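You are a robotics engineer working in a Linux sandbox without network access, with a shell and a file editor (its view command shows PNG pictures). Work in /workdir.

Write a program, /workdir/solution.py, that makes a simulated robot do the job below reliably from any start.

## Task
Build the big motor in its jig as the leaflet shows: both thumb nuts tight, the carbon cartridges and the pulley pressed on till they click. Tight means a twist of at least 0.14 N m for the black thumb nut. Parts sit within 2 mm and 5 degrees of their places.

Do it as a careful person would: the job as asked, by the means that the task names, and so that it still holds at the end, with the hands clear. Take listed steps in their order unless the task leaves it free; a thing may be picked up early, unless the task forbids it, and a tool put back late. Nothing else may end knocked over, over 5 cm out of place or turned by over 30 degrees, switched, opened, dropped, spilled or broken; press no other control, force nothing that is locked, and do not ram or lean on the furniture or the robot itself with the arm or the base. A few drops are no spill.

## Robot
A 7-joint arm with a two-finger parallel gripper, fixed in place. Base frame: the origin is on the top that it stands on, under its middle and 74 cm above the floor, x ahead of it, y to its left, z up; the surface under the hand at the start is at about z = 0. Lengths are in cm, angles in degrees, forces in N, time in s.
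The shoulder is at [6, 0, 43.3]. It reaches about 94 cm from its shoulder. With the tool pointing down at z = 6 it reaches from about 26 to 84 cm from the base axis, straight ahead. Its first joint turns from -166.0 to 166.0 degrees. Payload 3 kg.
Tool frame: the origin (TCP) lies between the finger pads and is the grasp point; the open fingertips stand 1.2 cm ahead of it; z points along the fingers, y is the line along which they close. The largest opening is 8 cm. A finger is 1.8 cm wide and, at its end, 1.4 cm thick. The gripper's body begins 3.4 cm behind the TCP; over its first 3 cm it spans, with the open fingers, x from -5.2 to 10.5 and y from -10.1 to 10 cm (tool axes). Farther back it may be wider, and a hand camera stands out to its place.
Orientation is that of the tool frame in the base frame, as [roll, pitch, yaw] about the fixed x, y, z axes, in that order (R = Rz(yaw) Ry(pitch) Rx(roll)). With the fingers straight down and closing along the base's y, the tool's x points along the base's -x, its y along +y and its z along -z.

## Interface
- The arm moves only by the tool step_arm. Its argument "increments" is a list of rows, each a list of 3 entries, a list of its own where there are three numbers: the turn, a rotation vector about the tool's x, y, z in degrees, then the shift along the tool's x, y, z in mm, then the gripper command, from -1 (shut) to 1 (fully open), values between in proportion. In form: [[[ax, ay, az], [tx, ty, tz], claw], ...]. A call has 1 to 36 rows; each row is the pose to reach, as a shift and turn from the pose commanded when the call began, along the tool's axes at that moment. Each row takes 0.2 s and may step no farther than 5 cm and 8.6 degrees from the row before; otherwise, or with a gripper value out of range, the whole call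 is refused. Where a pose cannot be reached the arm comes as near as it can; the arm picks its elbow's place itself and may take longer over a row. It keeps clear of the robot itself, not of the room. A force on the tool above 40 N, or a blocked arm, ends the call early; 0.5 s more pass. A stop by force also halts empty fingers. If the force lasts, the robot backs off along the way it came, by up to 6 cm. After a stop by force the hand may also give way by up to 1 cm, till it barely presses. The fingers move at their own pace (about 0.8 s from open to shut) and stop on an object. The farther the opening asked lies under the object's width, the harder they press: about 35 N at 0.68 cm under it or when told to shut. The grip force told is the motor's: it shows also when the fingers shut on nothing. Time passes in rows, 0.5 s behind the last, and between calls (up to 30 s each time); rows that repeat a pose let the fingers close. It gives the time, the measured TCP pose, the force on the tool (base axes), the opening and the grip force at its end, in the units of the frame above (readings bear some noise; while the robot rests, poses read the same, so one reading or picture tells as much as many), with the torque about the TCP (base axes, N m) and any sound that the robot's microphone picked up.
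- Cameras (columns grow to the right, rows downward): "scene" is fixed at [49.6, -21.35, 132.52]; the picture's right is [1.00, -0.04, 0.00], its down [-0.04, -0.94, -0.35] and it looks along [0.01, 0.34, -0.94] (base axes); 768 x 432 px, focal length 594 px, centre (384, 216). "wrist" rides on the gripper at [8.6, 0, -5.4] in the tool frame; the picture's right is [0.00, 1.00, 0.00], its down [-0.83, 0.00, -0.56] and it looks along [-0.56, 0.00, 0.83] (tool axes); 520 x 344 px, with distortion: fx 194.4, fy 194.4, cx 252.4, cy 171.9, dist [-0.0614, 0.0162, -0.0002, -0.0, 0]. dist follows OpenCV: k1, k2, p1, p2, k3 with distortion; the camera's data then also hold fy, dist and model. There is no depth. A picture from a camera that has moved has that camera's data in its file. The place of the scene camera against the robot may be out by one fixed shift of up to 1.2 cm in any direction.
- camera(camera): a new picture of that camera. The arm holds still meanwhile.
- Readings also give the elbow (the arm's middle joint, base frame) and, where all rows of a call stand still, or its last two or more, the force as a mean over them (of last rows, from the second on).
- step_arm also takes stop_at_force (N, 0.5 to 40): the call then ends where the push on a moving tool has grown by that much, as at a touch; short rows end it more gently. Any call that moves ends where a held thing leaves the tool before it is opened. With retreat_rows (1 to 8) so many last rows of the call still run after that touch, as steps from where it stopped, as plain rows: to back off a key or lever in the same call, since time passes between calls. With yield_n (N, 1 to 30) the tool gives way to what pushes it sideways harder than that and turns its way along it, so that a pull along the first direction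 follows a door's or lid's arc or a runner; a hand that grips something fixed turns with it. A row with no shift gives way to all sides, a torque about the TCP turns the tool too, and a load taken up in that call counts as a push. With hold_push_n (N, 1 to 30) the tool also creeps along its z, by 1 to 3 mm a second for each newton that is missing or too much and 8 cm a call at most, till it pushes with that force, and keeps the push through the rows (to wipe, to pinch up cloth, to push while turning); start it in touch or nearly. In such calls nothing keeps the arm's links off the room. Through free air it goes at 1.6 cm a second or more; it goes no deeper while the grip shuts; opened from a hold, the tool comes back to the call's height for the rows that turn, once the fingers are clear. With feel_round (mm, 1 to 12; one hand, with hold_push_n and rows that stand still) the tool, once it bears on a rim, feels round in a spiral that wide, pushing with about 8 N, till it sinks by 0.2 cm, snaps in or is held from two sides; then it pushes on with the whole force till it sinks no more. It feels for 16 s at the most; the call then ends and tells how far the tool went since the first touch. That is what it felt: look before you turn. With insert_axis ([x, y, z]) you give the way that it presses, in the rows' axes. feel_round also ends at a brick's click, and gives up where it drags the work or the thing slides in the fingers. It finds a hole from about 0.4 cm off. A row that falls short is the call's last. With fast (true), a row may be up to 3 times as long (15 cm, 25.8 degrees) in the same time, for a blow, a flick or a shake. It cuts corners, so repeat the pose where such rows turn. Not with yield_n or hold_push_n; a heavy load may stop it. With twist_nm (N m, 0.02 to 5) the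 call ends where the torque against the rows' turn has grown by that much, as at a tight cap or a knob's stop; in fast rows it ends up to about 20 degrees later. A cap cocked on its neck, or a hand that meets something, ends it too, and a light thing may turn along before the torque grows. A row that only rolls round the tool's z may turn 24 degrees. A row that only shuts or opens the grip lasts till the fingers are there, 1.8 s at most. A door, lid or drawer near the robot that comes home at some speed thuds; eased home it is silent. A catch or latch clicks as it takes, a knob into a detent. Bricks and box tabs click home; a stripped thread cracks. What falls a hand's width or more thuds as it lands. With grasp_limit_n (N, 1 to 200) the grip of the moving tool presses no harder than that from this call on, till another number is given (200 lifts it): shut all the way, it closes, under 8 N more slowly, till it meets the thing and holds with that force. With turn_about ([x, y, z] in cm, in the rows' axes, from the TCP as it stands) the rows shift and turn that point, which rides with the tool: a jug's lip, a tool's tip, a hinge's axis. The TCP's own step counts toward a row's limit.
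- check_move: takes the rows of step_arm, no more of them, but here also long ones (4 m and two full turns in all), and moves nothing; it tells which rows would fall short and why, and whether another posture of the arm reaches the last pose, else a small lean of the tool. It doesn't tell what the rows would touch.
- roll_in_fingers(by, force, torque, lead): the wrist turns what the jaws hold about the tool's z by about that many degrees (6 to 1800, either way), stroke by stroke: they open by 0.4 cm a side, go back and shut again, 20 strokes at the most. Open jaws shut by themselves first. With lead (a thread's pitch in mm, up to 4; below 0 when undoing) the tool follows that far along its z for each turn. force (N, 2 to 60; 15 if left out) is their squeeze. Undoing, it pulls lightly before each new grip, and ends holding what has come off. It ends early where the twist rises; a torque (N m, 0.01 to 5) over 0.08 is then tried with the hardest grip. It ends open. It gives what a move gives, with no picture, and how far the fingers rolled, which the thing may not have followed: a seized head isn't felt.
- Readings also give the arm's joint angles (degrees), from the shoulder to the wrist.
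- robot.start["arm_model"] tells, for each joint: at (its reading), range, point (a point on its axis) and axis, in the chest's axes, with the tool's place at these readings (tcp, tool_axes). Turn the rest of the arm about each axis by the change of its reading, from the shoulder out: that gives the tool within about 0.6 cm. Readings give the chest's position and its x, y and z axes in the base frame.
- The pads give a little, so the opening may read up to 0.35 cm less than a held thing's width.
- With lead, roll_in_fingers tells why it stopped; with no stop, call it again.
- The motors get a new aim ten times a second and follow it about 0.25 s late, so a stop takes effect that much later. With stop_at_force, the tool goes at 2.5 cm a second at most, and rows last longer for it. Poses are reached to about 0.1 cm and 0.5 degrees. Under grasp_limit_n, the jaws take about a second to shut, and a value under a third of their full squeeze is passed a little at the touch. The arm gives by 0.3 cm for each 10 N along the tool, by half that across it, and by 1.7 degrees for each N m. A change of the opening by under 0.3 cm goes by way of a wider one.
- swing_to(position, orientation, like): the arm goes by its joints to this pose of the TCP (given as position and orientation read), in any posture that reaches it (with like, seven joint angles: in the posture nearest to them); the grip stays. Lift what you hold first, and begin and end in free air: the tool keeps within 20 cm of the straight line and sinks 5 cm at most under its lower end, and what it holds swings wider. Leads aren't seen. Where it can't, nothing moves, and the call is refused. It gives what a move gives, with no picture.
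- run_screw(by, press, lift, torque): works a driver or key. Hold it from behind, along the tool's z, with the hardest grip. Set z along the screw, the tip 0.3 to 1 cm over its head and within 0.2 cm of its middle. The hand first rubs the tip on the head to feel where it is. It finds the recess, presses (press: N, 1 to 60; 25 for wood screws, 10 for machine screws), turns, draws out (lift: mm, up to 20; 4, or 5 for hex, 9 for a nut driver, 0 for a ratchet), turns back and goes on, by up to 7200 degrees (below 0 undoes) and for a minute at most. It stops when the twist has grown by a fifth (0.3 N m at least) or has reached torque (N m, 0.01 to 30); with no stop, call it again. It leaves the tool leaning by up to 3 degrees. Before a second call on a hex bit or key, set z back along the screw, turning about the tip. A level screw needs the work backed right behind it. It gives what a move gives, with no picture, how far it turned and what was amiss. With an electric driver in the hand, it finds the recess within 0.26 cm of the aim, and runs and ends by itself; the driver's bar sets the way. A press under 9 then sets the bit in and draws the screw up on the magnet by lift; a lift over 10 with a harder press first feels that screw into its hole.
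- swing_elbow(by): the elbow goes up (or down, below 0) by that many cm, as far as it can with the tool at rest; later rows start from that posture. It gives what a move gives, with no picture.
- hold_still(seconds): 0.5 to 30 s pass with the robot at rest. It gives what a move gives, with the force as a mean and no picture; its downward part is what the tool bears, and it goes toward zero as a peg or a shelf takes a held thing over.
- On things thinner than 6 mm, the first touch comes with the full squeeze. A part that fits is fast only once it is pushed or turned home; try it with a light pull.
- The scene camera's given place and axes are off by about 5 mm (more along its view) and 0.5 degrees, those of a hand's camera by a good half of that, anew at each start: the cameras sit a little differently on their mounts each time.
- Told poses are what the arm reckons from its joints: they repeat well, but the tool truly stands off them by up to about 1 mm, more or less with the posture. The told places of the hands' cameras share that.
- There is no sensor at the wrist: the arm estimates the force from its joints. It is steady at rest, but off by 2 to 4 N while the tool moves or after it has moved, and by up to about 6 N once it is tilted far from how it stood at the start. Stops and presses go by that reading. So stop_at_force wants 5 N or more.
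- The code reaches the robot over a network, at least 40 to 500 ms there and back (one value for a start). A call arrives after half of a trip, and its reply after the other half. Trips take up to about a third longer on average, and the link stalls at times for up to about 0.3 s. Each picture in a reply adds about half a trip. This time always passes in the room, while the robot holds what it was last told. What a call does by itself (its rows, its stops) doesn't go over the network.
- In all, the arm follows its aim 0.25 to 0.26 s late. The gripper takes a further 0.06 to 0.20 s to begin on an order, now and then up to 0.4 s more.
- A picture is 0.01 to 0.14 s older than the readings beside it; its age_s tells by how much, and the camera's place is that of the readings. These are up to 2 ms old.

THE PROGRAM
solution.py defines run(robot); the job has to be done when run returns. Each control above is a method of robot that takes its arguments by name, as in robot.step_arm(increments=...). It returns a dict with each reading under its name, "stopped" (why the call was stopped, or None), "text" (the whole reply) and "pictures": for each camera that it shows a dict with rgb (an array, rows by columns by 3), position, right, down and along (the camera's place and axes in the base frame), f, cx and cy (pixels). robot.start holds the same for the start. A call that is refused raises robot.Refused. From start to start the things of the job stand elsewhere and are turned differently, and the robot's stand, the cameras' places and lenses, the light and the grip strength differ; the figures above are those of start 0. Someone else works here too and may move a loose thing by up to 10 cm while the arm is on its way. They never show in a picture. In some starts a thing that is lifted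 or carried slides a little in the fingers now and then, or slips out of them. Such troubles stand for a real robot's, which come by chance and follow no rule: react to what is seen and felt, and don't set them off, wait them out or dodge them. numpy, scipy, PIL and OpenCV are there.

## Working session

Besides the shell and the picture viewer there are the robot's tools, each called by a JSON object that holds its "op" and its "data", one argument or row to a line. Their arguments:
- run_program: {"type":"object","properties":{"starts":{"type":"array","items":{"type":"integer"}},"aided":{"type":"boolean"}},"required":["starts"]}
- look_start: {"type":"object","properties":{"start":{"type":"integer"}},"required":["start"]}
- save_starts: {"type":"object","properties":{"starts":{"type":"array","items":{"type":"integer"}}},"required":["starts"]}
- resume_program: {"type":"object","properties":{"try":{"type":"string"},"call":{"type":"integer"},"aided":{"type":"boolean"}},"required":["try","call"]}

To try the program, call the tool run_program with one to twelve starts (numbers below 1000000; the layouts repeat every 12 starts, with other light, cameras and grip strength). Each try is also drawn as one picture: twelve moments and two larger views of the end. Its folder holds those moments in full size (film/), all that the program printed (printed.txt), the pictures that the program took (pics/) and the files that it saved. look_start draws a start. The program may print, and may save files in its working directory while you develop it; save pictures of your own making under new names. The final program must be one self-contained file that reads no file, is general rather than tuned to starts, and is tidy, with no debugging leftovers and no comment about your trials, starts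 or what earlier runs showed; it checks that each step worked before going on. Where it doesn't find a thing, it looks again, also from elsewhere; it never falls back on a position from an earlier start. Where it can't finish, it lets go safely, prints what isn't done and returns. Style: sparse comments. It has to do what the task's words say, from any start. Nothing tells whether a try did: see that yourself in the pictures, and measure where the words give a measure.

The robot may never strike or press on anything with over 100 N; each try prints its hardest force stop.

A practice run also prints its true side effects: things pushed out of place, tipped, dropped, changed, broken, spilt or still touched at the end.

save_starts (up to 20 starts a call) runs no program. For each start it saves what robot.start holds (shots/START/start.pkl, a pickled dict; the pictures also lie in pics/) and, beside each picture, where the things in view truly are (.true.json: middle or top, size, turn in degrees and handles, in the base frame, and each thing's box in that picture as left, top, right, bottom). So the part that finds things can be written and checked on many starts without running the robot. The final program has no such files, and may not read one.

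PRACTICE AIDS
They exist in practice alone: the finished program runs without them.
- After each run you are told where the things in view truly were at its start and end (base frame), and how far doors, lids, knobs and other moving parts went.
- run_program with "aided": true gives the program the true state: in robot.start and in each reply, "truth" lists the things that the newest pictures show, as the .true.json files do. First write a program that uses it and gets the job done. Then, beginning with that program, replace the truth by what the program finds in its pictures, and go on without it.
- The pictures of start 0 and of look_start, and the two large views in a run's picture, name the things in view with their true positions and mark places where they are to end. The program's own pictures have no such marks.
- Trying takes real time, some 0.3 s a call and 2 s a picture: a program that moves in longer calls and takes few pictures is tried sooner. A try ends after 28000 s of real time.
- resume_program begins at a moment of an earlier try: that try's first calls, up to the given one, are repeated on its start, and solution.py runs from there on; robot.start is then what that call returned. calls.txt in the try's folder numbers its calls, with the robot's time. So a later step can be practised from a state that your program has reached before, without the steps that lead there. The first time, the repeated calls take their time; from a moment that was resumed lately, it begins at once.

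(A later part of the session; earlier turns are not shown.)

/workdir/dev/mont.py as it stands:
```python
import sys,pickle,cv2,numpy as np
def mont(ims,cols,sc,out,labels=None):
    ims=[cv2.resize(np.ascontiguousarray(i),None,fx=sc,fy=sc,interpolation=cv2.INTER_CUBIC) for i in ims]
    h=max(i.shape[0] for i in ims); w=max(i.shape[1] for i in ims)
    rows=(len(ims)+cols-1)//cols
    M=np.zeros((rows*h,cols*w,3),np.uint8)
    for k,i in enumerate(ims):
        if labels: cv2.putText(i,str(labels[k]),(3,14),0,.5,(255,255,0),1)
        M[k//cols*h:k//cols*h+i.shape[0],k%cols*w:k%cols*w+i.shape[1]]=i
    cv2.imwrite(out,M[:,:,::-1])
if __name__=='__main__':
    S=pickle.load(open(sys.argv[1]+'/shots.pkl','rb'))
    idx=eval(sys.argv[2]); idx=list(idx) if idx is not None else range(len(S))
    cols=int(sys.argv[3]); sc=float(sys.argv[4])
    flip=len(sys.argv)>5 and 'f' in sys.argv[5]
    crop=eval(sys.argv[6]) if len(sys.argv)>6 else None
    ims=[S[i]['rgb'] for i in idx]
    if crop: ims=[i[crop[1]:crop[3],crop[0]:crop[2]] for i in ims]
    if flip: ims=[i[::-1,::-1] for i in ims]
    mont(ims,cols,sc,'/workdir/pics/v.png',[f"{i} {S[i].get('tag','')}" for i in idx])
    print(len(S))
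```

```bash
cd /workdir && cat src/e_find.py
```

```text
# ---------------------------------------------------------------- finding parts

# A line of tints (log R/G and log B/G, against the wood's), its breadth, the span of log brightness,
# and how much it counts against a material if it looks like the ground.
MATERIALS = {
    "red": ((1., .2), (.55, .05), .15, (-2.6, .3), 1.), "blue": ((-.7, .92), (-.35, .52), .1, (-2., .4), 1.),
    "brass": ((.02, -.3), (.22, -1.5), .1, (-1.5, 1.2), .7), "copper": ((.18, -.12), (.36, -.3), .08, (-1.2, .7), .7),
    "black": ((-.24, .35), (.05, -.05), .08, (-3., -.7), 1.), "white": ((-.19, .28), (-.1, .14), .04, (-.6, 1.), .7),
    "steel": ((-.23, .37), (-.1, .14), .04, (-.9, 1.4), .6), "mirror": ((-.25, .36), (0, 0), .05, (-1.5, 1.4), .1),
    "race": ((-.2, .33), (.3, .27), .08, (-1.2, 1.2), .7), "seal": ((.08, .28), (.6, .27), .08, (-1.3, .5), 1.),
    "mixed": ((-.25, .33), (.3, -.2), .1, (-2., -.3), .5), "ribbed": ((-.19, .28), (-.1, .14), .04, (-.9, 1.), .7)}
FAMILIES = [{"red"}, {"blue"}, {"brass", "copper"}, {"black", "mixed", "seal"}, {"steel", "mirror", "race", "white", "ribbed"}]
CHANNEL = {name: k for k, name in enumerate(MATERIALS)}
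CLUTTER, SHOWN, EDGES, SLANTS = *range(len(MATERIALS), len(MATERIALS) + 3), 8
TABLE_TINT, WOOD_TINTS = (-.27, .32), ((.18, -.33), (.3, -.48))


def tints(rgb):
    level = np.log(rgb + 3)
    return level[..., ::2] - level[..., 1:2], level[..., 1]


def likeness(tint, a, b, breadth):
    a, run = np.float32(a), np.float32(b) - np.float32(a)
    u, v = tint[..., 0] - a[0], tint[..., 1] - a[1]
    share = np.clip((u * run[0] + v * run[1]) / max(run @ run, 1e-6), 0, 1)
    return np.exp(((u - share * run[0]) ** 2 + (v - share * run[1]) ** 2) / (-2 * breadth ** 2))


def between(x, low, high, soft=.2):
    return np.clip(np.minimum(x - low, high - x) / soft + 1, 0, 1)


def dots(view, P, radius):
    """Where balls round these points show."""
    mask, Q = np.zeros(view.size[::-1], np.uint8), view.camera.local(P)
    ahead = Q[:, 2] > .4 * np.hypot(Q[:, 0], Q[:, 1]) + .5
    sizes = np.round(2 * radius * view.focal[0] / Q[ahead, 2] + 2).astype(int)
    uv = np.round(view.project(P[ahead])).astype(np.int32)
    for size in np.unique(sizes):
        cv2.polylines(mask, np.repeat(uv[sizes == size, None], 2, 1), False, 1, int(size))
    return mask > 0


class Clues:
    """What each pixel of a view says for a material, for clutter and for an edge of each slant."""

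    def __init__(self, view, room):
        self.view, self.outlines = view, {}
        tint, level = tints(view.smooth)
        tint = tint - room.wood
        rays = view.rays(2)
        eye = room.jig.local(view.camera.p)
        rays = rays @ room.jig.R
        spot, low = (eye + rays * ((eye[2] - z) / np.maximum(-rays[:, 2:], .05)) for z in (BOARD_TOP, 0))
        on_board = view.spread(BOARD.distance(spot * (1, 1, 0)) < 0, 2)
        off_limits = (WORKSPACE.distance(spot) > 0) | (LABEL.distance(spot) < .01)
        off_limits |= ~view.shows(view.camera.p + 30 * rays @ room.jig.R.T, .2, -9)
        for solid, pose in room.solids:
            off_limits |= solid.hides(pose.local(room.jig(low)), pose.local(view.camera.p), .3)
        ground = np.where(on_board, likeness(tint, (0, 0), (0, 0), .05), likeness(tint, TABLE_TINT, TABLE_TINT, .035))
        self.hidden = view.spread(off_limits, 2) | dots(view, room.jig(BOARD_RIMS), .15)
        self.hidden[[0, -1]] = self.hidden[:, [0, -1]] = True
        weight = cv2.resize(ground * ~self.hidden + 1e-4, None, fx=.125, fy=.125, interpolation=cv2.INTER_AREA)
        coarse = cv2.resize(level, weight.shape[::-1], interpolation=cv2.INTER_AREA)
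        light = cv2.GaussianBlur(weight * coarse, (0, 0), 4) / cv2.GaussianBlur(weight, (0, 0), 4)
        level = level - cv2.resize(light, level.shape[::-1])
        ground = np.minimum(1.3 * ground, 1) * between(level, -.45, .45, .25)
        layers = [(1 - ground) * (1.5 * likeness(tint, a, b, breadth) * between(level, *span) - .5) - doubt * ground
                  for a, b, breadth, span, doubt in MATERIALS.values()]
        steps = self.steps(view)
        busy = cv2.blur(np.max(steps, 0), (7, 7))
        for name, cap in (("ribbed", 1.5 * busy), ("white", 1 - 1.3 * busy)):
            layers[CHANNEL[name]] = np.minimum(layers[CHANNEL[name]], cap)
        self.layers = (100 * np.stack(layers + [1 - ground, np.ones_like(ground)] + steps)).astype(np.int8)
        self.cover([])

    @staticmethod
    def steps(view):
        gx, gy = (cv2.Sobel(view.smooth, -1, *k, scale=1 / 8) for k in ((1, 0), (0, 1)))
        xx, xy, yy = (gx * gx).sum(2), (gx * gy).sum(2), (gy * gy).sum(2)
        floor, layers = 12 + .25 * cv2.blur(view.smooth.mean(2), (5, 5)), []
        for a in np.arange(SLANTS) * np.pi / SLANTS:
            c, s = float(np.cos(a)), float(np.sin(a))
            across = np.maximum(c * c * xx + 2 * c * s * xy + s * s * yy, 0)
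            step = np.sqrt(across) * (across / (xx + yy + 1e-3)) ** 2 / floor
            layers.append(np.clip(cv2.dilate(step, CROSS) / .12 - .7, -.6, 1))
        return layers

    def cover(self, things):
        """Leave out of account what these things explain."""
        self.open = ~self.hidden
        for thing in things:
            self.explain(thing)

    def explain(self, thing):
        if thing.pose not in self.outlines:
            self.outlines[thing.pose] = np.flatnonzero(dots(self.view, thing.pose(thing.shape.points), .28))
        self.open.flat[self.outlines[thing.pose]] = False

    def read(self, channels, uv):
        height, width = self.hidden.shape
        u, v = (np.clip(uv[..., k] + .5, 0, n - 1).astype(np.int32) for k, n in enumerate((width, height)))
        index = v * width + u
        return self.layers.take(index + channels * (height * width)) * self.open.take(index)

    def marks(self, kind, poses):
        """Stencil points of a part in these poses, with their channels and weights and the pose each belongs to."""
        found = [stencil_for(kind, pose, self.view.camera.p) for pose in poses]
        P, T, channels, weights = (np.concatenate(k) for k in zip(*found))
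        uv = self.view.project(P)
        along = self.view.project(P + .02 * T) - uv
        slant = np.round(np.arctan2(-along[:, 0], along[:, 1]) * SLANTS / np.pi).astype(int) % SLANTS
        channels = (channels + slant * (channels == EDGES)).astype(np.int32)
        return P, uv, channels, weights, np.cumsum([0] + [len(k[0]) for k in found[:-1]])

    def slide(self, kind, poses, shifts):
        """Evidence for each pose at each of the level shifts."""
        P, uv, channels, weights, firsts = self.marks(kind, poses)
        slopes = np.stack([self.view.project(P + k) - self.view.project(P - k) for k in (X, Y)]).reshape(2, -1) / 2
        spots = (shifts[:, :2].astype(np.float32) @ slopes.astype(np.float32)).reshape(len(shifts), -1, 2)
        return np.add.reduceat(self.read(channels, spots + uv.astype(np.float32)) * (weights / 100), firsts, 1)

    def weigh(self, kind, pose):
        """The evidence for a part, the most that this view could give, and the most if nothing were hidden."""
        _, uv, channels, weights, _ = self.marks(kind, [pose])
        most = weights.clip(0)
        return np.array([self.read(channels, uv) @ weights / 100, self.read(SHOWN, uv) @ most / 100, most.sum()])


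CROSS = cv2.getStructuringElement(cv2.MORPH_CROSS, (3, 3))
BOARD_RIMS = Convex(BOARD.corners.clip((-99, -99, 0))).rims(.2)


@functools.cache
def stencil(shape, azimuth, tilt, distance):
    """Points on the faces, on the edges and just outside a shape as seen from one side."""
    eye = shape.middle + distance * rot(Z * azimuth) @ rot(Y * tilt) @ Z
    facing = np.sum(shape.normals * unit(eye - shape.points), 1)
    faces = np.flatnonzero(facing > .15)
    area = shape.areas[faces] * facing[faces]
    faces = faces[np.searchsorted(np.cumsum(area), (np.arange(60) + .5) / 60 * area.sum())]
    faces = faces[~shape.hides(shape.points[faces] + .05 * shape.normals[faces], eye)]
    step = max(.2, shape.radius / 9)
    P, T = shape.edges(eye, step)
    ray = unit(P - eye)
    length = step * np.linalg.norm(np.cross(T, ray), axis=1)
    beside = np.stack([P + k * unit(np.cross(T, ray)) for k in (.4, -.4)])
    behind = (beside + 2 * shape.radius * unit(beside - eye)).reshape(-1, 3)
    clear = ~shape.hides(behind, eye).reshape(2, -1)
    points = np.vstack([shape.points[faces], P, beside[clear]])
    tangents = np.vstack([np.tile(X, (len(faces), 1)), T, np.tile(X, (clear.sum(), 1))])
    channels = np.r_[[CHANNEL[k] for k in shape.materials[faces]], [EDGES] * len(P), [CLUTTER] * clear.sum()]
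    weights = np.r_[[area.sum() / 60] * len(faces), length * np.where(clear.any(0), .45, .2),
                    -.2 * np.tile(length, (2, 1))[clear]]
    return points, tangents, channels.astype(int), weights.astype(np.float32)


def stencil_for(kind, pose, eye):
    x, y, z = pose.local(eye) - kind.shape.middle
    azimuth, tilt = math.degrees(math.atan2(y, x)), math.degrees(math.atan2(math.hypot(x, y), z))
    if kind.turns:
        key = 15 * round(azimuth / 15), 12 * round(tilt / 12)
    else:
        key, pose = (0, 6 * round(tilt / 6)), pose @ at(yaw=azimuth)
    points, tangents, channels, weights = stencil(kind.shape, *key, 12 if math.hypot(x, y, z) < 18 else 26)
    return pose(points), tangents @ pose.R.T, channels, weights


class Finder:
    """Explains a set of views by the parts that stand or lie about."""
    TILE = 4.

    def __init__(self, room, views):
        self.room, self.clues = room, [Clues(view, room) for view in views]
        self.cover()

    def cover(self, *without):
        for k in self.clues:
            k.cover(self.room.things(*without))

    def focus(self, kind, thing=None):
        """For a part among other things: leave out of account only what resembles it or stands before it."""
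        others = self.room.things(thing)
        P = np.vstack([k.pose(k.shape.points) for k in others])
        alike = np.isin(np.concatenate([k.shape.materials for k in others]),
                        [name for family in FAMILIES if family & set(kind.colours) for name in family])
        for k in self.clues:
            depth = norm(thing.middle - k.view.camera.p) - .3 * kind.shape.radius if thing else 0
            k.open = ~k.hidden & ~dots(k.view, P[alike | (np.linalg.norm(P - k.view.camera.p, axis=1) < depth)], .18)

    def single_out(self, thing):
        if self.room.raises(thing):
            self.focus(thing.kind, thing)
        else:
            self.cover(thing)

    def nearest(self, point, count=4):
        seeing = [k for k in self.clues if k.view.shows(point[None], -.5)[0] and norm(k.view.camera.p - point) < 48]
        return sorted(seeing, key=lambda k: norm(k.view.camera.p - point))[:count]

    def judge(self, thing):
        """Notes the evidence for a thing, which share of the possible that is, and how much of it was in view."""
        evidence, possible, whole = sum((k.weigh(thing.kind, thing.pose) for k in self.nearest(thing.middle)),
                                        np.zeros(3))
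        views = max(1, len(self.nearest(thing.middle)))
        thing.evidence, thing.quality = evidence / views, evidence / max(possible, .3 * whole, 1e-3)
        thing.seen = possible / max(whole, 1e-3) * views
        return thing

    def polish(self, thing, spread=(.5, .5, .04, .2, .2, 10), reaches=(3, 2, 1.5, 1.5)):
        views, others = [k.view for k in self.nearest(thing.middle)], self.room.before(thing)
        thing.hits = np.zeros(0)
        if views:
            thing.pose = refine(thing.shape, thing.pose, views, spread, others=others, reaches=reaches)
            thing.hits = agreement(thing.shape, thing.pose, views, others)
        return self.judge(thing)

    def freed(self, kind, pose):
        return self.polish(Thing(kind.shape, pose, kind), (.5, .5, .4, 10, 10, 10), (5, 3, 2, 1.5, 1.5))

    def study(self, thing, raised=False):
        """Settle from close views how a part rests: on the ground or, if `raised`, perhaps on something else."""
        kind, dice = thing.kind, np.random.default_rng(0)
        poses = [k.pose for k in self.guesses(thing.middle * (1, 1, 0), kind, kind.rests, 1.)]
        poses += [k.turned(Z * 180, k(kind.shape.middle)) for k in poses if abs(k.axis[2]) < .9 and not kind.reversible]
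        level = [self.polish(Thing(kind.shape, k, kind)) for k in poses + [thing.pose] * (raised or not poses)]
        count, most = (max(3, *k) for k in ([len(k.hits) for k in level], [k.evidence for k in level]))

        def merit(k):
            return np.sum(k.hits - .35) / count + .3 * k.evidence / most + .03 * (k.pose.axis[2] > .9)

        level.sort(key=merit, reverse=True)
        loose = [self.freed(kind, k.pose) for k in level[:2]]
        for _ in range(30 * (level[0].hits.sum() < .45 * len(level[0].hits) and level[0].quality > .2)):
            kick = dice.normal(size=6) * np.repeat([.3, 15], 3)
            loose.append(self.freed(kind, nudged(max(loose, key=merit).pose, kick, kind.shape.middle)))
        best = max((k for k in loose if raised or self.room.supports(k)), key=merit, default=level[0])
        differs = angle(best.pose.R[2], level[0].pose.R[2]) > 4.5 or abs(best.middle[2] - level[0].middle[2]) > .4
        return best if differs and merit(best) > merit(level[0]) + .1 else level[0]

    def hunt(self, kind, spot):
        """The part that best explains the views near this spot, at any height and turned in any way, or None."""
        self.focus(kind)
        clues, shape, found = self.nearest(spot), kind.shape, []
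        shifts = lifted(np.mgrid[-4:4.1:.4, -4:4.1:.4].reshape(2, -1).T, 0)
        spins = range(0, 360 // kind.turns, 45) if kind.turns else [0]
        turns = [rot(Z * yaw) @ rot(Y * tilt) @ rot(Z * (spin - yaw)) for tilt in range(0, 91 if kind.reversible else 181, 30)
                 for yaw in np.arange(0, 360, 30 / max(np.sin(np.radians(tilt)), .05)) for spin in spins]
        top = max(k.pose(k.shape.hull)[:, 2].max() for k in self.room.things()) + 1
        for height, R in itertools.product(np.arange(BOARD_TOP + .5, top, .8) if clues else [], turns):
            pose = Pose((*spot[:2], height) - R @ shape.middle, R)
            evidence = sum(k.slide(kind, [pose], shifts) for k in clues)
            found.append((evidence.max(), pose.moved(shifts[evidence.argmax()])))
        things = [self.freed(kind, pose) for _, pose in sorted(found, key=lambda k: -k[0])[:25]]
        note(*[x for k in sorted(things, key=lambda k: -k.evidence * k.hits.mean())[:4] for x in ('\n   cand', k.middle, angle(k.pose.axis, Z), k.evidence, k.quality, k.hits.mean(), len(k.hits), self.room.has_room_for(k))])  #dev
        things = [k for k in things if k.hits.sum() > .4 * len(k.hits) + 5 and k.quality > .25 and self.room.has_room_for(k)]
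        return max(things, key=lambda k: k.evidence * k.hits.mean(), default=None)

    def spots(self):
        """Middles of the tiles in which something unexplained shows."""
        low, high = WORKSPACE.corners.min(0), WORKSPACE.corners.max(0)
        grid = np.mgrid[low[0]:high[0]:.4, low[1]:high[1]:.4].reshape(2, -1).T
        P = self.room.jig(lifted(grid, 0))
        P[:, 2], busy = self.room.floor(P), np.zeros(len(P), bool)
        for height in (.6, 2.2, 5.):
            clutter, shown = np.zeros((2, len(P)))
            for k in self.clues:
                near = np.linalg.norm(P - k.view.camera.p, axis=1) < 42
                near &= k.view.camera.local(P)[:, 2] > 6
                uv = k.view.project(P[near] + Z * height)
                clutter[near] += k.read(CLUTTER, uv)
                shown[near] += k.read(SHOWN, uv)
            busy |= (shown >= 100 * min(2, len(self.clues))) & (clutter > .72 * shown)
        tiles, counts = np.unique(np.round(grid[busy] / self.TILE), axis=0, return_counts=True)
        return list(self.room.jig(lifted(tiles[counts > 1] * self.TILE, 0)))

    def guesses(self, spot, kind, rests, reach=TILE / 2 + .7):
        """The likeliest place of a part near this spot, for each way that it may rest."""
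        clues = self.nearest(spot + Z * (self.room.floor(spot) + 1), 3)
        step = .25 if kind.shape.radius < 2 else .35
        shifts = lifted(np.mgrid[-reach:reach + .01:step, -reach:reach + .01:step].reshape(2, -1).T, 0)
        floors, found = self.room.floor(spot + shifts, .3), []
        for rest, floor in itertools.product(rests if clues else [], np.unique(floors)):
            span = 360 // kind.turns if kind.turns and abs(rest[2, 2]) > .99 else 360 * (abs(rest[2, 2]) < .99)
            yaws = np.arange(0, span or 1, 15 if kind.shape.radius < 3 else 9)
            poses = [kind.resting(rot(Z * yaw) @ rest, spot[:2], floor) for yaw in yaws]
            level = shifts[floors == floor]
            evidence = np.hstack([sum(k.slide(kind, poses[n:n + 8], level) for k in clues) for n in range(0, len(poses), 8)])
            best = np.unravel_index(evidence.argmax(), evidence.shape)
            found.append(self.judge(Thing(kind.shape, poses[best[1]].moved(level[best[0]]), kind)))
        return found

    def likely(self, spot, kind):
        """Whether enough of a main colour of the part shows near this spot."""
        reach = self.TILE / 2 + kind.shape.radius / 2
        P = spot + lifted(np.mgrid[-reach:reach:.3, -reach:reach:.3].reshape(2, -1).T, self.room.floor(spot) + 1)
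        areas = [(k.read(CHANNEL[colour], k.view.project(P)) > 30).sum() * .09
                 for k in self.nearest(P.mean(0), 3) for colour in kind.colours]
        return max(areas, default=0) > .25 * kind.shape.radius

    def accept(self, guesses, least):
        """Take the guesses that explain most, one by one, as long as each still adds something."""
        taken, guesses = [], [k for k in guesses if k.quality > least - .15]
        polished = set()
        while guesses:
            best = max(guesses, key=lambda k: k.evidence)
            if best not in polished:
                polished.add(self.polish(best))
                continue
            guesses.remove(best)
            if best.quality > least and best.seen > .8 and self.room.lacks(best.kind) and self.room.has_room_for(best):
                taken.append(best)
                self.room.parts.append(best)
                for k in self.clues:
                    k.explain(best)
                guesses = [self.judge(k) if norm(k.middle - best.middle) < 15 else k for k in guesses]
                guesses = [k for k in guesses if k.quality > least - .15 and self.room.lacks(k.kind)]
        return taken

    def search(self):
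        pegs = [Thing(BEARING.shape, self.room.jig @ at(*xy, PEG_SHOULDER), BEARING) for xy in PEGS]
        taken = self.accept([self.judge(k) for k in pegs], .3)
        for lying, least in ((False, .5), (True, .22)):
            taken += self.accept([guess for spot in self.spots() for kind in KIT
                                  if self.room.lacks(kind) and self.likely(spot, kind)
                                  for guess in self.guesses(spot, kind, [k for k in kind.rests
                                                                         if lying or abs(k[2, 2]) > .99])], least)
        return taken


def find_jig(views):
    """The jig's rough pose and the tint of its board, or None."""
    size, centre = 161, np.array([50., 0.])
    P = lifted(np.mgrid[:size, :size][::-1].reshape(2, -1).T - size // 2 + centre, BOARD_TOP)
    seen = [(k.shows(P), tints(sample(k.smooth, k.project(P)))[0]) for k in views]
    votes = sum(shown * (2 * likeness(tint, *WOOD_TINTS, .11) - 1) for shown, tint in seen)
    wood = np.clip(votes, -1, 1).reshape(size, size).astype(np.float32)
    found = []
    for yaw in range(0, 180, 2):
        warp = cv2.getRotationMatrix2D((size // 2, size // 2), yaw, 1)
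        upright = cv2.warpAffine(wood, warp, (size, size))
        inner, outer = (cv2.boxFilter(upright, -1, k, normalize=False) for k in ((73, 33), (81, 41)))
        _, score, _, spot = cv2.minMaxLoc(2 * inner - outer)
        found.append((score, yaw, cv2.invertAffineTransform(warp) @ (*spot, 1) - size // 2 + centre))
    score, yaw, middle = max(found, key=lambda k: k[0])
    if score < .4 * 72 * 32:
        return None
    shape = Group([(PLANK, Pose()), (BELL, Pose())] + FIXTURES, BOARD.corners.mean(0))
    jigs = [refine(shape, at(*middle, 0, k) @ at(*-shape.middle[:2]), views, [2, 2, .05, .05, .05, 3],
                   reaches=(6, 5, 4, 3, 2, 2)) for k in (yaw, yaw + 180)]
    jig = max(jigs, key=lambda k: agreement(shape, k, views).mean())
    on_board = BOARD.distance(jig.local(P) * (1, 1, 0)) < -.9
    return at(*jig.p[:2], 0, jig.yaw), np.median(np.vstack([tint[shown & on_board] for shown, tint in seen]), 0)
```

```bash
cd /workdir && cat src/f_arm.py
```

```text
# ---------------------------------------------------------------- the arm

DOWN = np.diag([-1., 1., -1.])
CEILING = 14.8


def pointing(yaw, pitch=0.):
    """Tool axes, fingers down. The camera looks toward `yaw`; a positive pitch raises the camera's side."""
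    return rot(Z * yaw) @ DOWN @ rot(Y * pitch)


def floats(v):
    return [float(k) for k in v]


class Trouble(Exception):
    pass


class Lost(Trouble):
    pass


class Kinematics:
    REST = np.array([0., 10., 0., 110., 0., 60., -45.])
    ELBOW = (30., 170.)

    def __init__(self, start):
        model, chest = start["arm_model"], np.array(start["chest position"])
        self.zero, self.range = np.array(model["at"]), np.array(model["range"])
        self.points, self.axes = np.array(model["point"]) + chest, unit(model["axis"])
        self.tool = Pose(model["tcp"] + chest, Rotation.from_euler("xyz", start["orientation"], True).as_matrix())
        self.shoulder, self.solved = self.points[1], {}
        self.longest, self.shortest = (norm(self.forward(np.r_[self.REST[:3], k, self.REST[4:]])[1][5] - self.shoulder)
                                       for k in self.ELBOW)
        wrist = self.tool.local(self.points[5])
        self.wrist_back, self.wrist_side = -wrist[2], norm(wrist[:2])

    def forward(self, q):
        R, p, points, axes = np.eye(3), np.zeros(3), np.zeros((7, 3)), np.zeros((7, 3))
        for k in range(7):
            points[k], axes[k] = R @ self.points[k] + p, R @ self.axes[k]
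            turn = rot(axes[k] * (q[k] - self.zero[k]))
            R, p = turn @ R, points[k] + turn @ (p - points[k])
        return Pose(p, R) @ self.tool, points, axes

    def slack(self, p, axis):
        """How much farther the arm could stretch or fold with the tool at p."""
        arm = p - self.wrist_back * axis - self.shoulder
        along = np.sum(arm * axis, -1)
        span = np.hypot(along, np.sqrt(np.sum(arm * arm, -1) - along ** 2) - self.wrist_side)
        return np.minimum(self.longest - span, span - self.shortest)

    def eased(self, pose):
        """The pose, leant just enough that the arm has slack."""
        side = unit(np.cross(Z, pose.p - self.shoulder)) * (1 if norm(pose.p - self.shoulder) < 60 else -1)
        leant = (pose.turned(side * k) for k in range(0, 50, 2))
        return next((k for k in leant if self.slack(k.p, k.axis) > 0), pose)

    def polar(self, pose):
        """Azimuth and radius about the shoulder, height, lean, and the twist within the last joint's span."""
        out = pose.p - self.shoulder
        R = rot(Z * -heading(out)) @ pose.R
        lean = turn_onto(-Z, R[:, 2])
        twist = wrap(heading(-(lean.T @ R)[:, 0]) - 45) + 45
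        return np.array([heading(out), norm(out[:2]), pose.p[2], *rotvec(lean)[:2], twist])

    def from_polar(self, v):
        turn = rot(Z * v[0])
        return Pose(self.shoulder * (1, 1, 0) + turn @ (v[1], 0, v[2]), turn @ rot((*v[3:5], 0)) @ pointing(v[5]))

    def solve(self, goal, margin=6.):
        key = (*np.round(goal.p), *np.round(goal.R[:, 1:] * 25).flat)
        if key not in self.solved:
            self.solved[key] = self.descend(goal, margin) if self.slack(goal.p, goal.axis) > 0 else None
        return self.solved[key]

    def descend(self, goal, margin):
        azimuth, *_, twist = self.polar(goal)
        q, ease = self.REST + [azimuth, 0, 0, 0, 0, 0, 45 - twist], np.array([1, 1, .5, 1, 1, 1, 1])
        lo, hi = self.range[:, 0] + margin, self.range[:, 1] - margin
        lo[3], hi[3] = self.ELBOW
        for _ in range(30):
            q = np.clip(q, lo, hi)
            pose, points, axes = self.forward(q)
            error = np.r_[goal.p - pose.p, 20 * np.radians(rotvec(goal.R @ pose.R.T))]
            if norm(error) < .1:
                return q
            J = np.vstack([np.cross(axes, pose.p - points).T, 20 * axes.T]) * ease
            for _ in range(2):
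                step = J.T @ np.linalg.solve(J @ J.T + (1 + .5 * norm(error)) * np.eye(6), error)
                J = J * ~(((q <= lo) & (step < 0)) | ((q >= hi) & (step > 0)))
            step = np.degrees(step) * ease
            if np.abs(step).max() < .02:
                break
            q = q + step * min(1, 25 / np.abs(step).max())
        return None


class Arm:
    def __init__(self, robot, room):
        self.robot, self.room, self.kinematics = robot, room, Kinematics(robot.start)
        self.clicks, self.in_hand, self.held_width = 0, None, 0.
        self.read(robot.start)
        self.aim, self.opening, self.squeeze = self.tool, self.width, 15.
        camera = robot.start["pictures"]["wrist"]
        axes = Rotation.from_matrix(np.column_stack([camera[k] for k in ("right", "down", "along")])).as_matrix()
        self.lens = self.tool.inv() @ Pose(camera["position"], axes)

    def read(self, reply):
        self.reply = reply
        self.tool = Pose(reply["position"], Rotation.from_euler("xyz", reply["orientation"], True).as_matrix())
        self.width, self.force = reply["grip_width"], np.array(reply["wrist_force"])
        self.clicks += any(k in str(reply.get("heard")) for k in ("snap", "click"))
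        return reply

    def row(self, pose):
        step = self.aim.inv() @ pose
        return [floats(rotvec(step.R)), floats(step.p * 10), float(np.clip(self.opening / 4 - 1, -1, 1))]

    def rows(self, poses, step=4., turn=8.):
        path, last = [], self.aim
        for pose in poses:
            far, round_ = last.gap(pose)
            rolls = far < 1e-3 and angle(last.axis, pose.axis) < .01
            n = max(1, int(np.ceil(max(far / step, round_ / (turn * (2.5 if rolls else 1))) - 1e-6)))
            path += [last.toward(pose, (k + 1) / n) for k in range(n)]
            last = pose
        return path

    def follow(self, poses, step=4., turn=8., hold=0, **options):
        """Go through the poses in rows; tells why the arm stopped short, or None."""
        path = self.rows(poses, step, turn) + [poses[-1]] * hold
        for k in range(0, len(path), 36):
            rows, begin = path[k:k + 36], self.aim
            reply = self.read(self.robot.step_arm(increments=[self.row(p) for p in rows],
                                                  grasp_limit_n=self.squeeze, **options))
            short = "out of reach" in reply["text"] and "out of reach"
            self.aim, way = rows[-1], rows[-1].p - begin.p
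            if "row's line" in reply["text"] and len(poses) == 1 and norm(way) > 1e-3:
                self.aim = begin.toward(rows[-1], (self.tool.p - begin.p) @ way / (way @ way))
            elif reply["stopped"] or short or "commanded pose" in reply["text"] or "hold_push_n" in options:
                self.aim = self.tool
            if self.room.held and not self.opening and (self.width < self.held_width / 2 or "left the" in str(reply["stopped"])):
                raise Trouble(f"the {self.room.held.kind.name} slipped out of the fingers")
            if reply["stopped"] or short:
                return reply["stopped"] or short
        return None

    def go(self, pose, **options):
        return self.follow([pose], **options)

    def shift(self, by, **options):
        return self.go(self.aim.moved(by), **options)

    def fingers(self, opening, squeeze=None):
        self.opening, self.squeeze = opening, squeeze or self.squeeze
        self.go(self.aim, hold=0 if opening else 2)

    def feel(self, pose, force, step):
        """Go toward the pose until the push has grown by this force."""
        return self.go(pose, step=step, stop_at_force=force)

    def reach(self, pose):
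        """Go to a pose near things, stopping at a touch."""
        for _ in range(2):
            self.go(pose, step=.5, stop_at_force=8, hold=1)
            if norm(self.tool.p - pose.p) < .3:
                return
            self.resync()
        raise Trouble("the hand met something on its way")

    def settle(self, pose):
        for _ in range(3):
            self.go(pose, step=.5, hold=1)
            error = self.tool.p - pose.p
            if norm(error * (1, 1, .35)) < .04:
                return
            self.aim = self.aim.moved(.8 * error)

    def carry(self, pose, **options):
        stop = self.go(pose, **options)
        if stop:
            raise Trouble(f"the arm was stopped ({stop})")

    def take(self, thing):
        self.room.held, self.in_hand, self.held_width = thing, self.tool.inv() @ thing.pose, self.width

    def load(self):
        return Thing(self.room.held.shape, self.tool @ self.in_hand)

    def let_go(self, opening):
        self.room.held = None
        self.fingers(opening)
        self.go(self.aim)

    def withdraw(self):
        """Rise clear of everything, and open the fingers if they are empty."""
        high = self.overhead(self.aim)
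        self.shift(Z * min(2.5, high.p[2] - self.aim.p[2]), step=1.)
        self.follow(self.shaft(self.aim, high) + [high])
        if not self.room.held:
            self.opening = 8.
        self.go(self.aim, hold=1)

    def look(self):
        picture = self.robot.camera(camera="wrist")["pictures"]["wrist"]
        return View(picture, self.tool, self.width, self.lens)

    def overhead(self, pose, ceiling=CEILING):
        """The pose, raised until the hand and what it holds are above everything."""
        corners = [finger_corners(8), BODY_CORNERS] + ([self.in_hand(self.room.held.shape.hull)] if self.room.held else [])
        raised = pose
        for _ in range(2):
            rise = max(0., ceiling - raised(np.vstack(corners))[:, 2].min())
            raised = self.kinematics.eased(Pose(raised.p + Z * rise, pose.R))
        return raised

    def shaft(self, low, high):
        """The way straight up between two poses, without them."""
        shares = np.arange(2, high.p[2] - low.p[2] - 1, 2) / max(high.p[2] - low.p[2], 1)
        path = [self.kinematics.eased(Pose(low.p + k * (high.p - low.p), low.R)) for k in shares]
        return path if low.gap(high)[1] > .1 else []

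    def arch(self, begin, end):
        a, b = self.kinematics.polar(begin), self.kinematics.polar(end)
        sweep = np.radians(abs(b[0] - a[0])) * max(a[1], b[1])
        length, turn = np.hypot(sweep, norm(b[1:3] - a[1:3])), abs(b[0] - a[0] + b[5] - a[5]) + norm(b[3:5] - a[3:5])
        n = int(max(length / 4, turn / 7.5)) + 1
        bulge = min(max(0., 32 - (a[1] + b[1]) / 2), sweep / 2)
        return [self.kinematics.from_polar(a + s * (b - a) + np.eye(6)[1] * bulge * 4 * s * (1 - s))
                for s in np.arange(1, n + 1) / n]

    def leeway(self, path):
        middle = np.mean([k.p for k in path], 0)
        obstacles = Obstacles(self.room, middle, 20 + max(norm(k.p - middle) for k in path))
        width, held = max(self.width, self.opening), self.room.held
        gaps = [min(obstacles.ground(k, width), *obstacles.gaps(k, width)) for k in path]
        if held:
            poses = [k @ self.in_hand for k in path]
            corners = [k(held.shape.hull) for k in poses]
            gaps = np.min([gaps, [obstacles.room_for(held.shape, k) for k in poses],
                           [(k[:, 2] - self.room.floor(k, 1)).min() for k in corners]], 0)
        return np.array(gaps)

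    def route(self, goal):
        direct = [self.kinematics.eased(k) for k in self.arch(self.aim, goal)]
        if self.aim.gap(goal)[0] < 15 and self.leeway(self.rows(direct, 1, 4)).min() > 1.7:
            return direct
        for ceiling in (CEILING, CEILING + 6, CEILING + 14):
            begin, end = self.overhead(self.aim, ceiling), self.overhead(goal, ceiling)
            above = [self.overhead(k, ceiling) for k in self.arch(begin, end)]
            if self.leeway(above).min() > 1:
                break
        return (self.shaft(self.aim, begin) + [begin] * (begin.gap(self.aim)[0] > .05) + above
                + self.shaft(goal, end)[::-1] + [goal] * (end.gap(goal)[0] > 0))

    def travel(self, goal, exact=True):
        for again in range(3):
            if again == 2:
                self.unwind(goal)
            stop = self.follow(self.route(goal), step=4.8, turn=8.4, hold=1)
            shift, turn = self.tool.gap(goal)
            if stop and stop != "out of reach":
                break
            if shift < .7 and turn < 3:
                return self.resync(.5)
            note('  short', shift, turn, tail(self.reply), self.reply['joint angles'])  #dev
            self.resync()
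            if not exact and shift < 8:
                return self.go(self.aim, hold=1)
        raise Trouble(f"the arm didn't get there ({stop or 'it fell short'})")

    def unwind(self, goal):
        """High above everything, swing the joints into the posture that suits the goal."""
        for _ in range(12):
            self.resync()
            if self.overhead(self.aim, CEILING + 12).p[2] > self.aim.p[2] + 1:
                self.go(self.kinematics.eased(self.aim.moved(Z * 3)))
        above = self.overhead(goal, CEILING + 12)
        posture = self.kinematics.solve(above)
        if posture is None or self.overhead(self.tool, CEILING + 6).p[2] > self.tool.p[2]:
            return
        with contextlib.suppress(self.robot.Refused):
            angles = Rotation.from_matrix(above.R).as_euler("xyz", True)
            self.read(self.robot.swing_to(position=floats(above.p), orientation=floats(angles), like=floats(posture)))
            note('  swung', posture, self.reply['joint angles'], tail(self.reply))  #dev
            self.resync()

    def resync(self, share=1.):
        """Rows count from the commanded pose, which isn't told: in free air it is near the measured one."""
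        self.aim = self.aim.toward(self.tool, share)

    def vantage(self, target, distance, yaw, pitch):
        """A free and reachable pose, as near to the wish as can be, from which the camera sees the target."""
        obstacles = Obstacles(self.room, target, 45)
        changes = itertools.product((0, 20, -20, 45, -45, 70, -70, 100, -100, 140, -140, 180), (0, 12, -15, -30, -45, -60),
                                    (0, 3, 6, 10))
        for turn, tip, back in sorted(changes, key=lambda k: abs(k[0]) / 25 + abs(k[1]) / 12 + k[2] / 3):
            R = pointing(yaw + turn, pitch + tip)
            pose = Pose(target - R @ (self.lens.p + (distance + back) * self.lens.axis), R)
            if (self.kinematics.slack(pose.p, pose.axis) > 3 and obstacles.ground(pose, 8) > 1.7
                    and min(obstacles.gaps(pose, 8, Z * np.arange(0, 10, 2)[:, None])) > 1.5
                    and not STAND.hides(target[None], pose(self.lens.p), .5)[0]
                    and self.kinematics.solve(pose) is not None and self.reaches(pose)):
                return pose
        return None

    def reaches(self, pose):
        path = self.arch(self.aim, self.overhead(pose))
        rows = path[::-1][::max(4, len(path) // 8)][::-1] + [pose]
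        return "fall short" not in self.robot.check_move(increments=[self.row(k) for k in rows])["text"]
```

```bash
cd /workdir && cat src/g_plan.py dev/cases.py dev/rl.py
```

```text
# ---------------------------------------------------------------- choosing grasps

class Grasp:
    """`pose` is the tool in the part's frame; `overlap` is the length of the line of contact."""

    def __init__(self, pose, hold, overlap, cost=0.):
        self.pose, self.hold, self.overlap = pose, hold, overlap
        self.cost = cost + hold.cost + 3 * max(0., 1.1 - overlap) + .3 * (1.8 - min(overlap, 1.8))


@functools.cache
def grasps(kind):
    """Grips along each hold at every pitch: through the pad's middle, or biting only so far past the line."""
    found = []
    for hold in kind.holds:
        length, along, line = norm(hold.b - hold.a), unit(hold.b - hold.a), spaced(hold.a, hold.b, .04)
        depths = [k for k in (-.4, -.3, -.2, -.1, .05, .2, .35, .5, .7, 1., 1.4, 1.9, 2.5, 3.2) if k <= length / 2 + .01]
        for closing, pitch in itertools.product([hold.closing, -hold.closing][:1 + bool(kind.turns)], range(0, 360, 6)):
            axis = rot(closing * pitch) @ -along
            R = np.column_stack([np.cross(closing, axis), closing, axis])
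            across = unit(axis - (axis @ along) * along)
            full = .7 * (axis @ across) + .9 * abs(R[:, 0] @ across)
            for bite in [full] + [k for k in hold.bites if k < full and axis @ across > .5]:
                for s in depths + [length - k for k in depths] if bite == full else np.arange(-.4, length + .5, .3):
                    pose = Pose(hold.a + s * along - .5 * axis - (full - bite) * across, R)
                    Q = pose.local(line)
                    overlap = length * np.mean((np.abs(Q[:, 0]) < .85) & (Q[:, 2] > -.55) & (Q[:, 2] < 1.2))
                    if overlap > (.27 if pitch % 180 == 0 else .45):
                        found.append(Grasp(pose, hold, overlap, 2 * (full - bite)))
    return found


class Stance:
    """A part's pose with the hand on it: how wide the fingers open and which way the hand comes and goes."""

    def __init__(self, pose, grasp, opening, way, cost):
        self.pose, self.grasp, self.opening, self.way, self.cost = pose, grasp, opening, way, cost

    @property
    def tool(self):
        return self.pose @ self.grasp.pose


class Site:
    """The ways in which the hand could be on a part that stands in one of these poses."""
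    SWEEP = np.array([.5, 1.1, 1.8, 2.7, 3.8, 5., 6.5, 8.5])[:, None]

    def __init__(self, arm, thing, poses, lean=66., twists=(-105, 195), plays=(1., .6), upward=False):
        self.arm, self.thing, self.poses = arm, thing, poses
        self.lean, self.twists, self.plays, self.upward = lean, twists, plays, upward
        self.obstacles = Obstacles(arm.room, poses[0](thing.shape.middle), without=[thing])
        self.rated, self.culprits = {}, {}

    def choices(self):
        """The grasps that aren't ruled out at once, with their bounds."""
        choices = grasps(self.thing.kind)
        bounds = np.vstack([self.bounds(choices[k:k + 100]) for k in range(0, len(choices), 100)])
        keep = np.flatnonzero(np.isfinite(bounds).any(1))
        return [choices[k] for k in keep], bounds[keep]

    def bounds(self, choices):
        """A quick lower bound on the cost of each grasp in each pose."""
        kinematics = self.arm.kinematics
        R = np.einsum("sij,gjk->gsik", [k.R for k in self.poses], [g.pose.R for g in choices])
        p = np.stack([k([g.pose.p for g in choices]) for k in self.poses], 1)
        lean, out = np.degrees(np.arccos(np.clip(-R[..., 2, 2], -1, 1))), p - kinematics.shoulder
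        twist = wrap(np.degrees(np.arctan2(R[..., 1, 1], R[..., 0, 1]) - np.arctan2(out[..., 1], out[..., 0])) - 135) + 45
        slack = np.minimum(kinematics.slack(p, R[..., 2]), kinematics.slack(p + 4 * Z, R[..., 2]))
        fine = ((lean <= self.lean) & (np.abs(R[..., 2, 1]) < .45) & (slack > .1)
                & (twist > self.twists[0]) & (twist < self.twists[1]))
        corners = p[fine][:, None] + np.einsum("nij,cj->nci", R[fine], np.vstack([finger_corners(2), BODY_CORNERS[:48]]))
        fine[fine] = (corners[..., 2] - self.arm.room.floor(corners, -1.5)).min(1) > .02
        cost = lean / 25 + (lean / 30) ** 2 + 8 * R[..., 2, 1] ** 2 + ((twist - 45) / 170) ** 2 + .4 * (1.5 - slack).clip(0)
        return np.where(fine, cost, np.inf)

    def ways(self, pose, tool):
        """The directions in which the part can leave, each with its cost."""
        ways = [(Z, 0.)]
        if not self.upward and tool.axis[2] > -.97:
            ways += [(-tool.axis, .3), (unit(unit(tool.axis * (-1, -1, 0)) + .1 * Z), 2.)]
        P = pose(self.thing.shape.hull)
        swept = [(P + (self.SWEEP * way)[:, None]).reshape(-1, 3) for way, _ in ways]
        return [k for k, P in zip(ways, swept) if STAND.distance(P).min() > .15]

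    def blindness(self, pose, tool):
        """A cost for things that would hide a small part from the camera."""
        shape, cost = self.thing.shape, 0.
        cloud = self.obstacles.cloud - pose(shape.middle)
        for rise in (0, 3) if shape.radius < 2 else ():
            ray = unit(tool(self.arm.lens.p) + Z * rise - pose(shape.middle))
            ahead = cloud[cloud @ ray > 1.5]
            cost += 1.5 * (1 - np.linalg.norm(np.cross(ahead, ray), axis=1).min(initial=1.))
        return cost

    def rate(self, pose, grasp, base):
        tool, best = pose @ grasp.pose, None
        own = grasp.pose.local(self.thing.shape.cloud)
        if self.obstacles.gaps(tool, grasp.hold.width)[0] < .07:
            return None
        base += self.blindness(pose, tool)
        for extra, play in enumerate(self.plays):
            opening = min(8., grasp.hold.width + play)
            ground = self.obstacles.ground(tool, opening)
            tips, body = self.obstacles.gaps(tool, opening)
            if ground < .02 or body < .2:
                return None
            if tips < .07:
                continue
            for way, toll in self.ways(pose, tool):
                Q = (own - (self.SWEEP * way @ tool.R)[:, None]).reshape(-1, 3)
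                swept = self.obstacles.gaps(tool, opening, self.SWEEP * way)
                near, bulk = min(tips, swept[0]), min(body, swept[1], body_distance(Q))
                cost = (base + .5 * extra + toll + 4 * max(0., .5 - near) + 2.5 * max(0., 1 - bulk)
                        + 4 * max(0., .25 - ground))
                if near > .07 and bulk > .2 and finger_distance(Q, opening) > .1 and (not best or cost < best.cost):
                    best = Stance(pose, grasp, opening, way, cost)
            if best and best.cost < base + .5:
                break
        return best

    def blame(self, tool, width):
        """Remember the points nearest to the hand, which are likely to be in the way of other grasps too."""
        Q = tool.local(self.obstacles.cloud)
        for distances in (finger_distances(Q, width), finger_distances(Q, width + self.plays[-1]), body_distances(Q)):
            if distances.min(initial=1) < .8:
                self.culprits[distances.argmin()] = [k.local(self.obstacles.cloud[distances.argmin()]) for k in self.poses]

    def raised(self, grasp, bounds):
        """The bounds, with what the remembered points add to them."""
        rows = np.flatnonzero(np.isfinite(bounds))
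        if not self.culprits or not len(rows):
            return bounds
        Q, bounds = grasp.pose.local(np.array(list(self.culprits.values()))[:, rows]), bounds.copy()
        shut, *tips = (finger_distances(Q, grasp.hold.width + play).min(0) for play in (0, *self.plays))
        tips, body = np.max(tips, 0), body_distances(Q).min(0)
        bounds[rows] += np.where((np.minimum(shut, tips) < .07) | (body < .2), np.inf,
                                 4 * (.5 - tips).clip(0) + 2.5 * (1 - body).clip(0))
        return bounds

    def best(self, grasp, bases, limit):
        best, bounds = None, self.raised(grasp, np.where(bases < limit, bases, np.inf))
        while bounds.min() < limit:
            k = bounds.argmin()
            if (grasp, k) not in self.rated:
                self.rated[grasp, k] = self.rate(self.poses[k], grasp, bases[k])
            stance, bound, bounds[k] = self.rated[grasp, k], bounds[k], np.inf
            if stance and stance.cost < limit and self.arm.kinematics.solve(stance.tool) is not None:
                best, limit = stance, stance.cost - .2
            if not stance or stance.cost > bound + .3:
                self.blame(self.poses[k] @ grasp.pose, grasp.hold.width)
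                bounds = self.raised(grasp, np.where(bounds < limit, bases, np.inf))
        return best

    def stance(self, grasp, limit=25.):
        return self.best(grasp, self.bounds([grasp])[0], limit)


def choose(here, there, limit=25., patience=1200):
    """The best grasp that works at both sites, as a pair of stances."""
    choices, first = here.choices
    if not choices:
        return None
    second, best = there.bounds(choices), None
    least, patience = np.array([g.cost for g in choices]) + first.min(1) + second.min(1), patience + len(here.rated)
    for k in np.argsort(least):
        if least[k] >= limit or len(here.rated) + len(there.rated) > patience:
            break
        grasp = choices[k]
        ending = there.raised(grasp, second[k]).min()
        if grasp.cost + first[k].min() + ending >= limit or body_distance(grasp.pose.local(here.thing.shape.cloud)) < .2:
            continue
        begin = here.best(grasp, first[k], limit - grasp.cost - ending)
        end = begin and there.best(grasp, second[k], limit - grasp.cost - begin.cost)
        if end:
            best, limit = (begin, end), .85 * (grasp.cost + begin.cost + end.cost) - .2
    return best


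def upright_hand(arm, point, width, thing):
    """The hand pointing down at this point with room round it, turned as little from its present yaw as can be."""
    obstacles, yaw = Obstacles(arm.room, point, without=[thing]), heading(arm.aim.R[:, 1]) - 90

    def cost(turn):
        tool = Pose(point, pointing(yaw + turn))
        tips, body = obstacles.gaps(tool, width, np.vstack([Z * 0, Site.SWEEP * Z]))
        twist = arm.kinematics.polar(tool)[5]
        return abs(turn) / 90 + 20 * max(0., .2 - tips) + 10 * max(0., .4 - body) + .2 * max(0., abs(twist - 45) - 145)

    return Pose(point, pointing(yaw + min(range(-180, 180, 5), key=cost)))


def free_spots(arm, thing, count=3):
    """Level places with room round them and in easy reach, the best first."""
    room, radius = arm.room, thing.shape.radius
    P = room.jig(lifted(np.mgrid[-30:31:1.5, -18:19:1.5].reshape(2, -1).T, 0))
    P = P[room.floor(P, radius + 1.5) == room.floor(P, -radius - .7)]
    cloud = thinned(Obstacles(room, room.jig.p, 60, [thing]).cloud, 1.)
    clear = np.array([(np.hypot(*(cloud - p)[:, :2].T) - .3 * cloud[:, 2].clip(0, 12)).min() for p in P]) - radius
    reach = np.abs(np.hypot(*(P - arm.kinematics.shoulder)[:, :2].T) - 48)
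    merit = clear.clip(None, 7) - .3 * (reach - 7).clip(0) - .03 * np.hypot(*(P - thing.middle)[:, :2].T)
    spots = []
    for p in P[np.argsort(-merit)][clear[np.argsort(-merit)] > 1]:
        if len(spots) < count and all(norm(p - k) > 8 for k in spots):
            spots.append(p)
    return spots


def stages(arm, thing, rest):
    """Sites at which the part could be put down in this rest. A squat part may be let go a little askew."""
    kind, spots, play = thing.kind, free_spots(arm, thing), .2 * (rest[2, 2] < .9)
    for tilts in [(0,), (10, -10), (18, -18)][:3 if kind.squat else 1]:
        for spot in spots:
            turns = [rot(Z * yaw) @ rot(Y * tilt) @ rest for tilt in tilts for yaw in range(0, 360, 15)]
            yield Site(arm, thing, [kind.resting(R, spot[:2], arm.room.floor(spot) + play) for R in turns], plays=(1.2,))
"""test sets from aided recordings"""
import sys; sys.path.insert(0,'/workdir/dev')
from rl import *
RUNS=[r.split('/')[-1] for p in ('022_*','023_*','024_*','025_*') for r in sorted(glob.glob('/workdir/runs/'+p)) if not r.endswith(('023_start60','023_start68'))]
def exams(run):
    V=rec(run); log=open(folder(run)+'/log.txt').read().split('\n'); out=[]; prev=None
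    for line in log:
        if line.startswith(' grip'): prev=None
        if not line.startswith(' exam'): continue
        i=int(line.split('#')[-1]); v=V[i]; kind=[s for s in STEPS if s.name==v.tag][0].kind; room=room_at(v)
        cam=v.camera; off=lambda p: angle(p-cam.p,cam.axis)
        ts=room.loose(kind)
        if not ts: continue
        t=min(ts,key=lambda t:off(t.middle)); us=[u for u in v.raw['truth'] if NAMES.get(u['name']) is kind and norm(u['centre']-t.middle)<2.5]
        if not us: prev=None; continue
        u=min(us,key=lambda u:norm(u['centre']-t.middle))
        views=(prev[0] if prev and norm(np.subtract(prev[1]['centre'],u['centre']))<.15 else [])+[v]
        prev=(views,u); out.append((i,views[-4:],room,t,u))
    return out
def error(kind,pose,u):
    d=pose(kind.shape.middle)-u['centre']; tilt=angle(pose.axis,Z); dt=abs(tilt-u['tilt'])
    if kind.reversible: dt=min(dt,abs(180-tilt-u['tilt']))
    dy=0
    if kind.turns and min(u['tilt'],180-u['tilt'])<5:
        dy=wrap(heading(pose.R[:,1])-90-u['yaw'],180)
    return d,dt,dy
# replay helpers: from rl import *
import glob,pickle,sys,os
for f in sorted(glob.glob('/workdir/src/*.py'))+['/workdir/dev/tail.py']:
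    exec(compile(open(f).read(),f,'exec'))
sys.path.insert(0,'/workdir/dev')
from mont import mont
def note(*a): print(*map(fmt,a))
def record(*a): pass
def folder(run): return sorted(glob.glob(f'/workdir/runs/{run}*'))[-1]
def rec(run):
    V={}
    with open(folder(run)+'/rec.pkl','rb') as f:
        while True:
            try: a=pickle.load(f)
            except Exception: break
            if a[0]=='shot':
                s=a[2]; T=Pose(s['p'],s['R']); v=View(s,T,s['w'],T.inv()@Pose(s['position'],np.column_stack([s[k] for k in ('right','down','along')]))@Pose(*s['state'].get('mount',((0,0,0),)))); v.raw=s; v.tag=s['tag']; v.fits=[]; v.n=a[1]; V[a[1]]=v
            elif a[0]=='fit': V[a[1]].fits.append((KINDS[a[2]].shape,Pose(*a[3:])))
            elif a[0]=='jig': V[a[1]].fits.append((BELL,Pose(*a[2:])))
    return V
def room_at(v):
    room=Room(); restore(room,v.raw['state']); return room
class Still(Arm):
    def __init__(s,v):
        st=v.raw['state']; s.room=room_at(v); s.kinematics=Kinematics(pickle.load(open('/workdir/shots/2/start.pkl','rb')))
        s.tool,s.width,s.aim,s.opening,s.lens=v.tool,v.width,Pose(*st['aim']),st['opening'],Pose(*st['lens']); s.in_hand=st['in_hand'] and Pose(*st['in_hand']); s.look=lambda:v
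    def reaches(s,p): return True
def overlay(v,items,half=70,sc=3.5,centre=None,flip=True,margin=.12,others=()):
    uvs=[seen_edges(v,sh,po,others,spacing=2.5,margin=margin)[1] for sh,po in items]
    c=v.project(items[0][1](items[0][0].middle) if centre is None else centre)
    o=np.round(c-half).astype(int)
    im=cv2.warpAffine(v.rgb,np.array([[1/sc,0,o[0]],[0,1/sc,o[1]]],float),(int(2*half*sc),)*2,flags=cv2.INTER_CUBIC|cv2.WARP_INVERSE_MAP).clip(0,255)
    im=(255*(im/255)**.75).astype(np.uint8)
    for uv,col in zip(uvs,[(0,255,0),(0,255,255),(255,0,255),(255,255,0)]*9):
        for p in uv: cv2.circle(im,tuple(np.round((p-o)*sc*16).astype(int).tolist()),16,col,-1,cv2.LINE_AA,4)
    return np.ascontiguousarray(im[::-1,::-1]) if flip else im
def show(V,idx,cols=3,half=70,sc=3,dz=2.,draw=True,parts=False,centre=None):
    ims=[]
    for i in idx:
        v=V[i]; items=list(v.fits)+([(t.shape,t.pose) for t in room_at(v).things() if t.kind] if parts else [])
        ims.append(overlay(v,items if draw else [],half,sc,v.tool(Z*dz) if centre is None else centre) if half else v.rgb[::-1,::-1])
    mont(ims,cols,1 if half else sc,'/workdir/pics/v.png',[f'{i} {V[i].tag}' for i in idx])
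```

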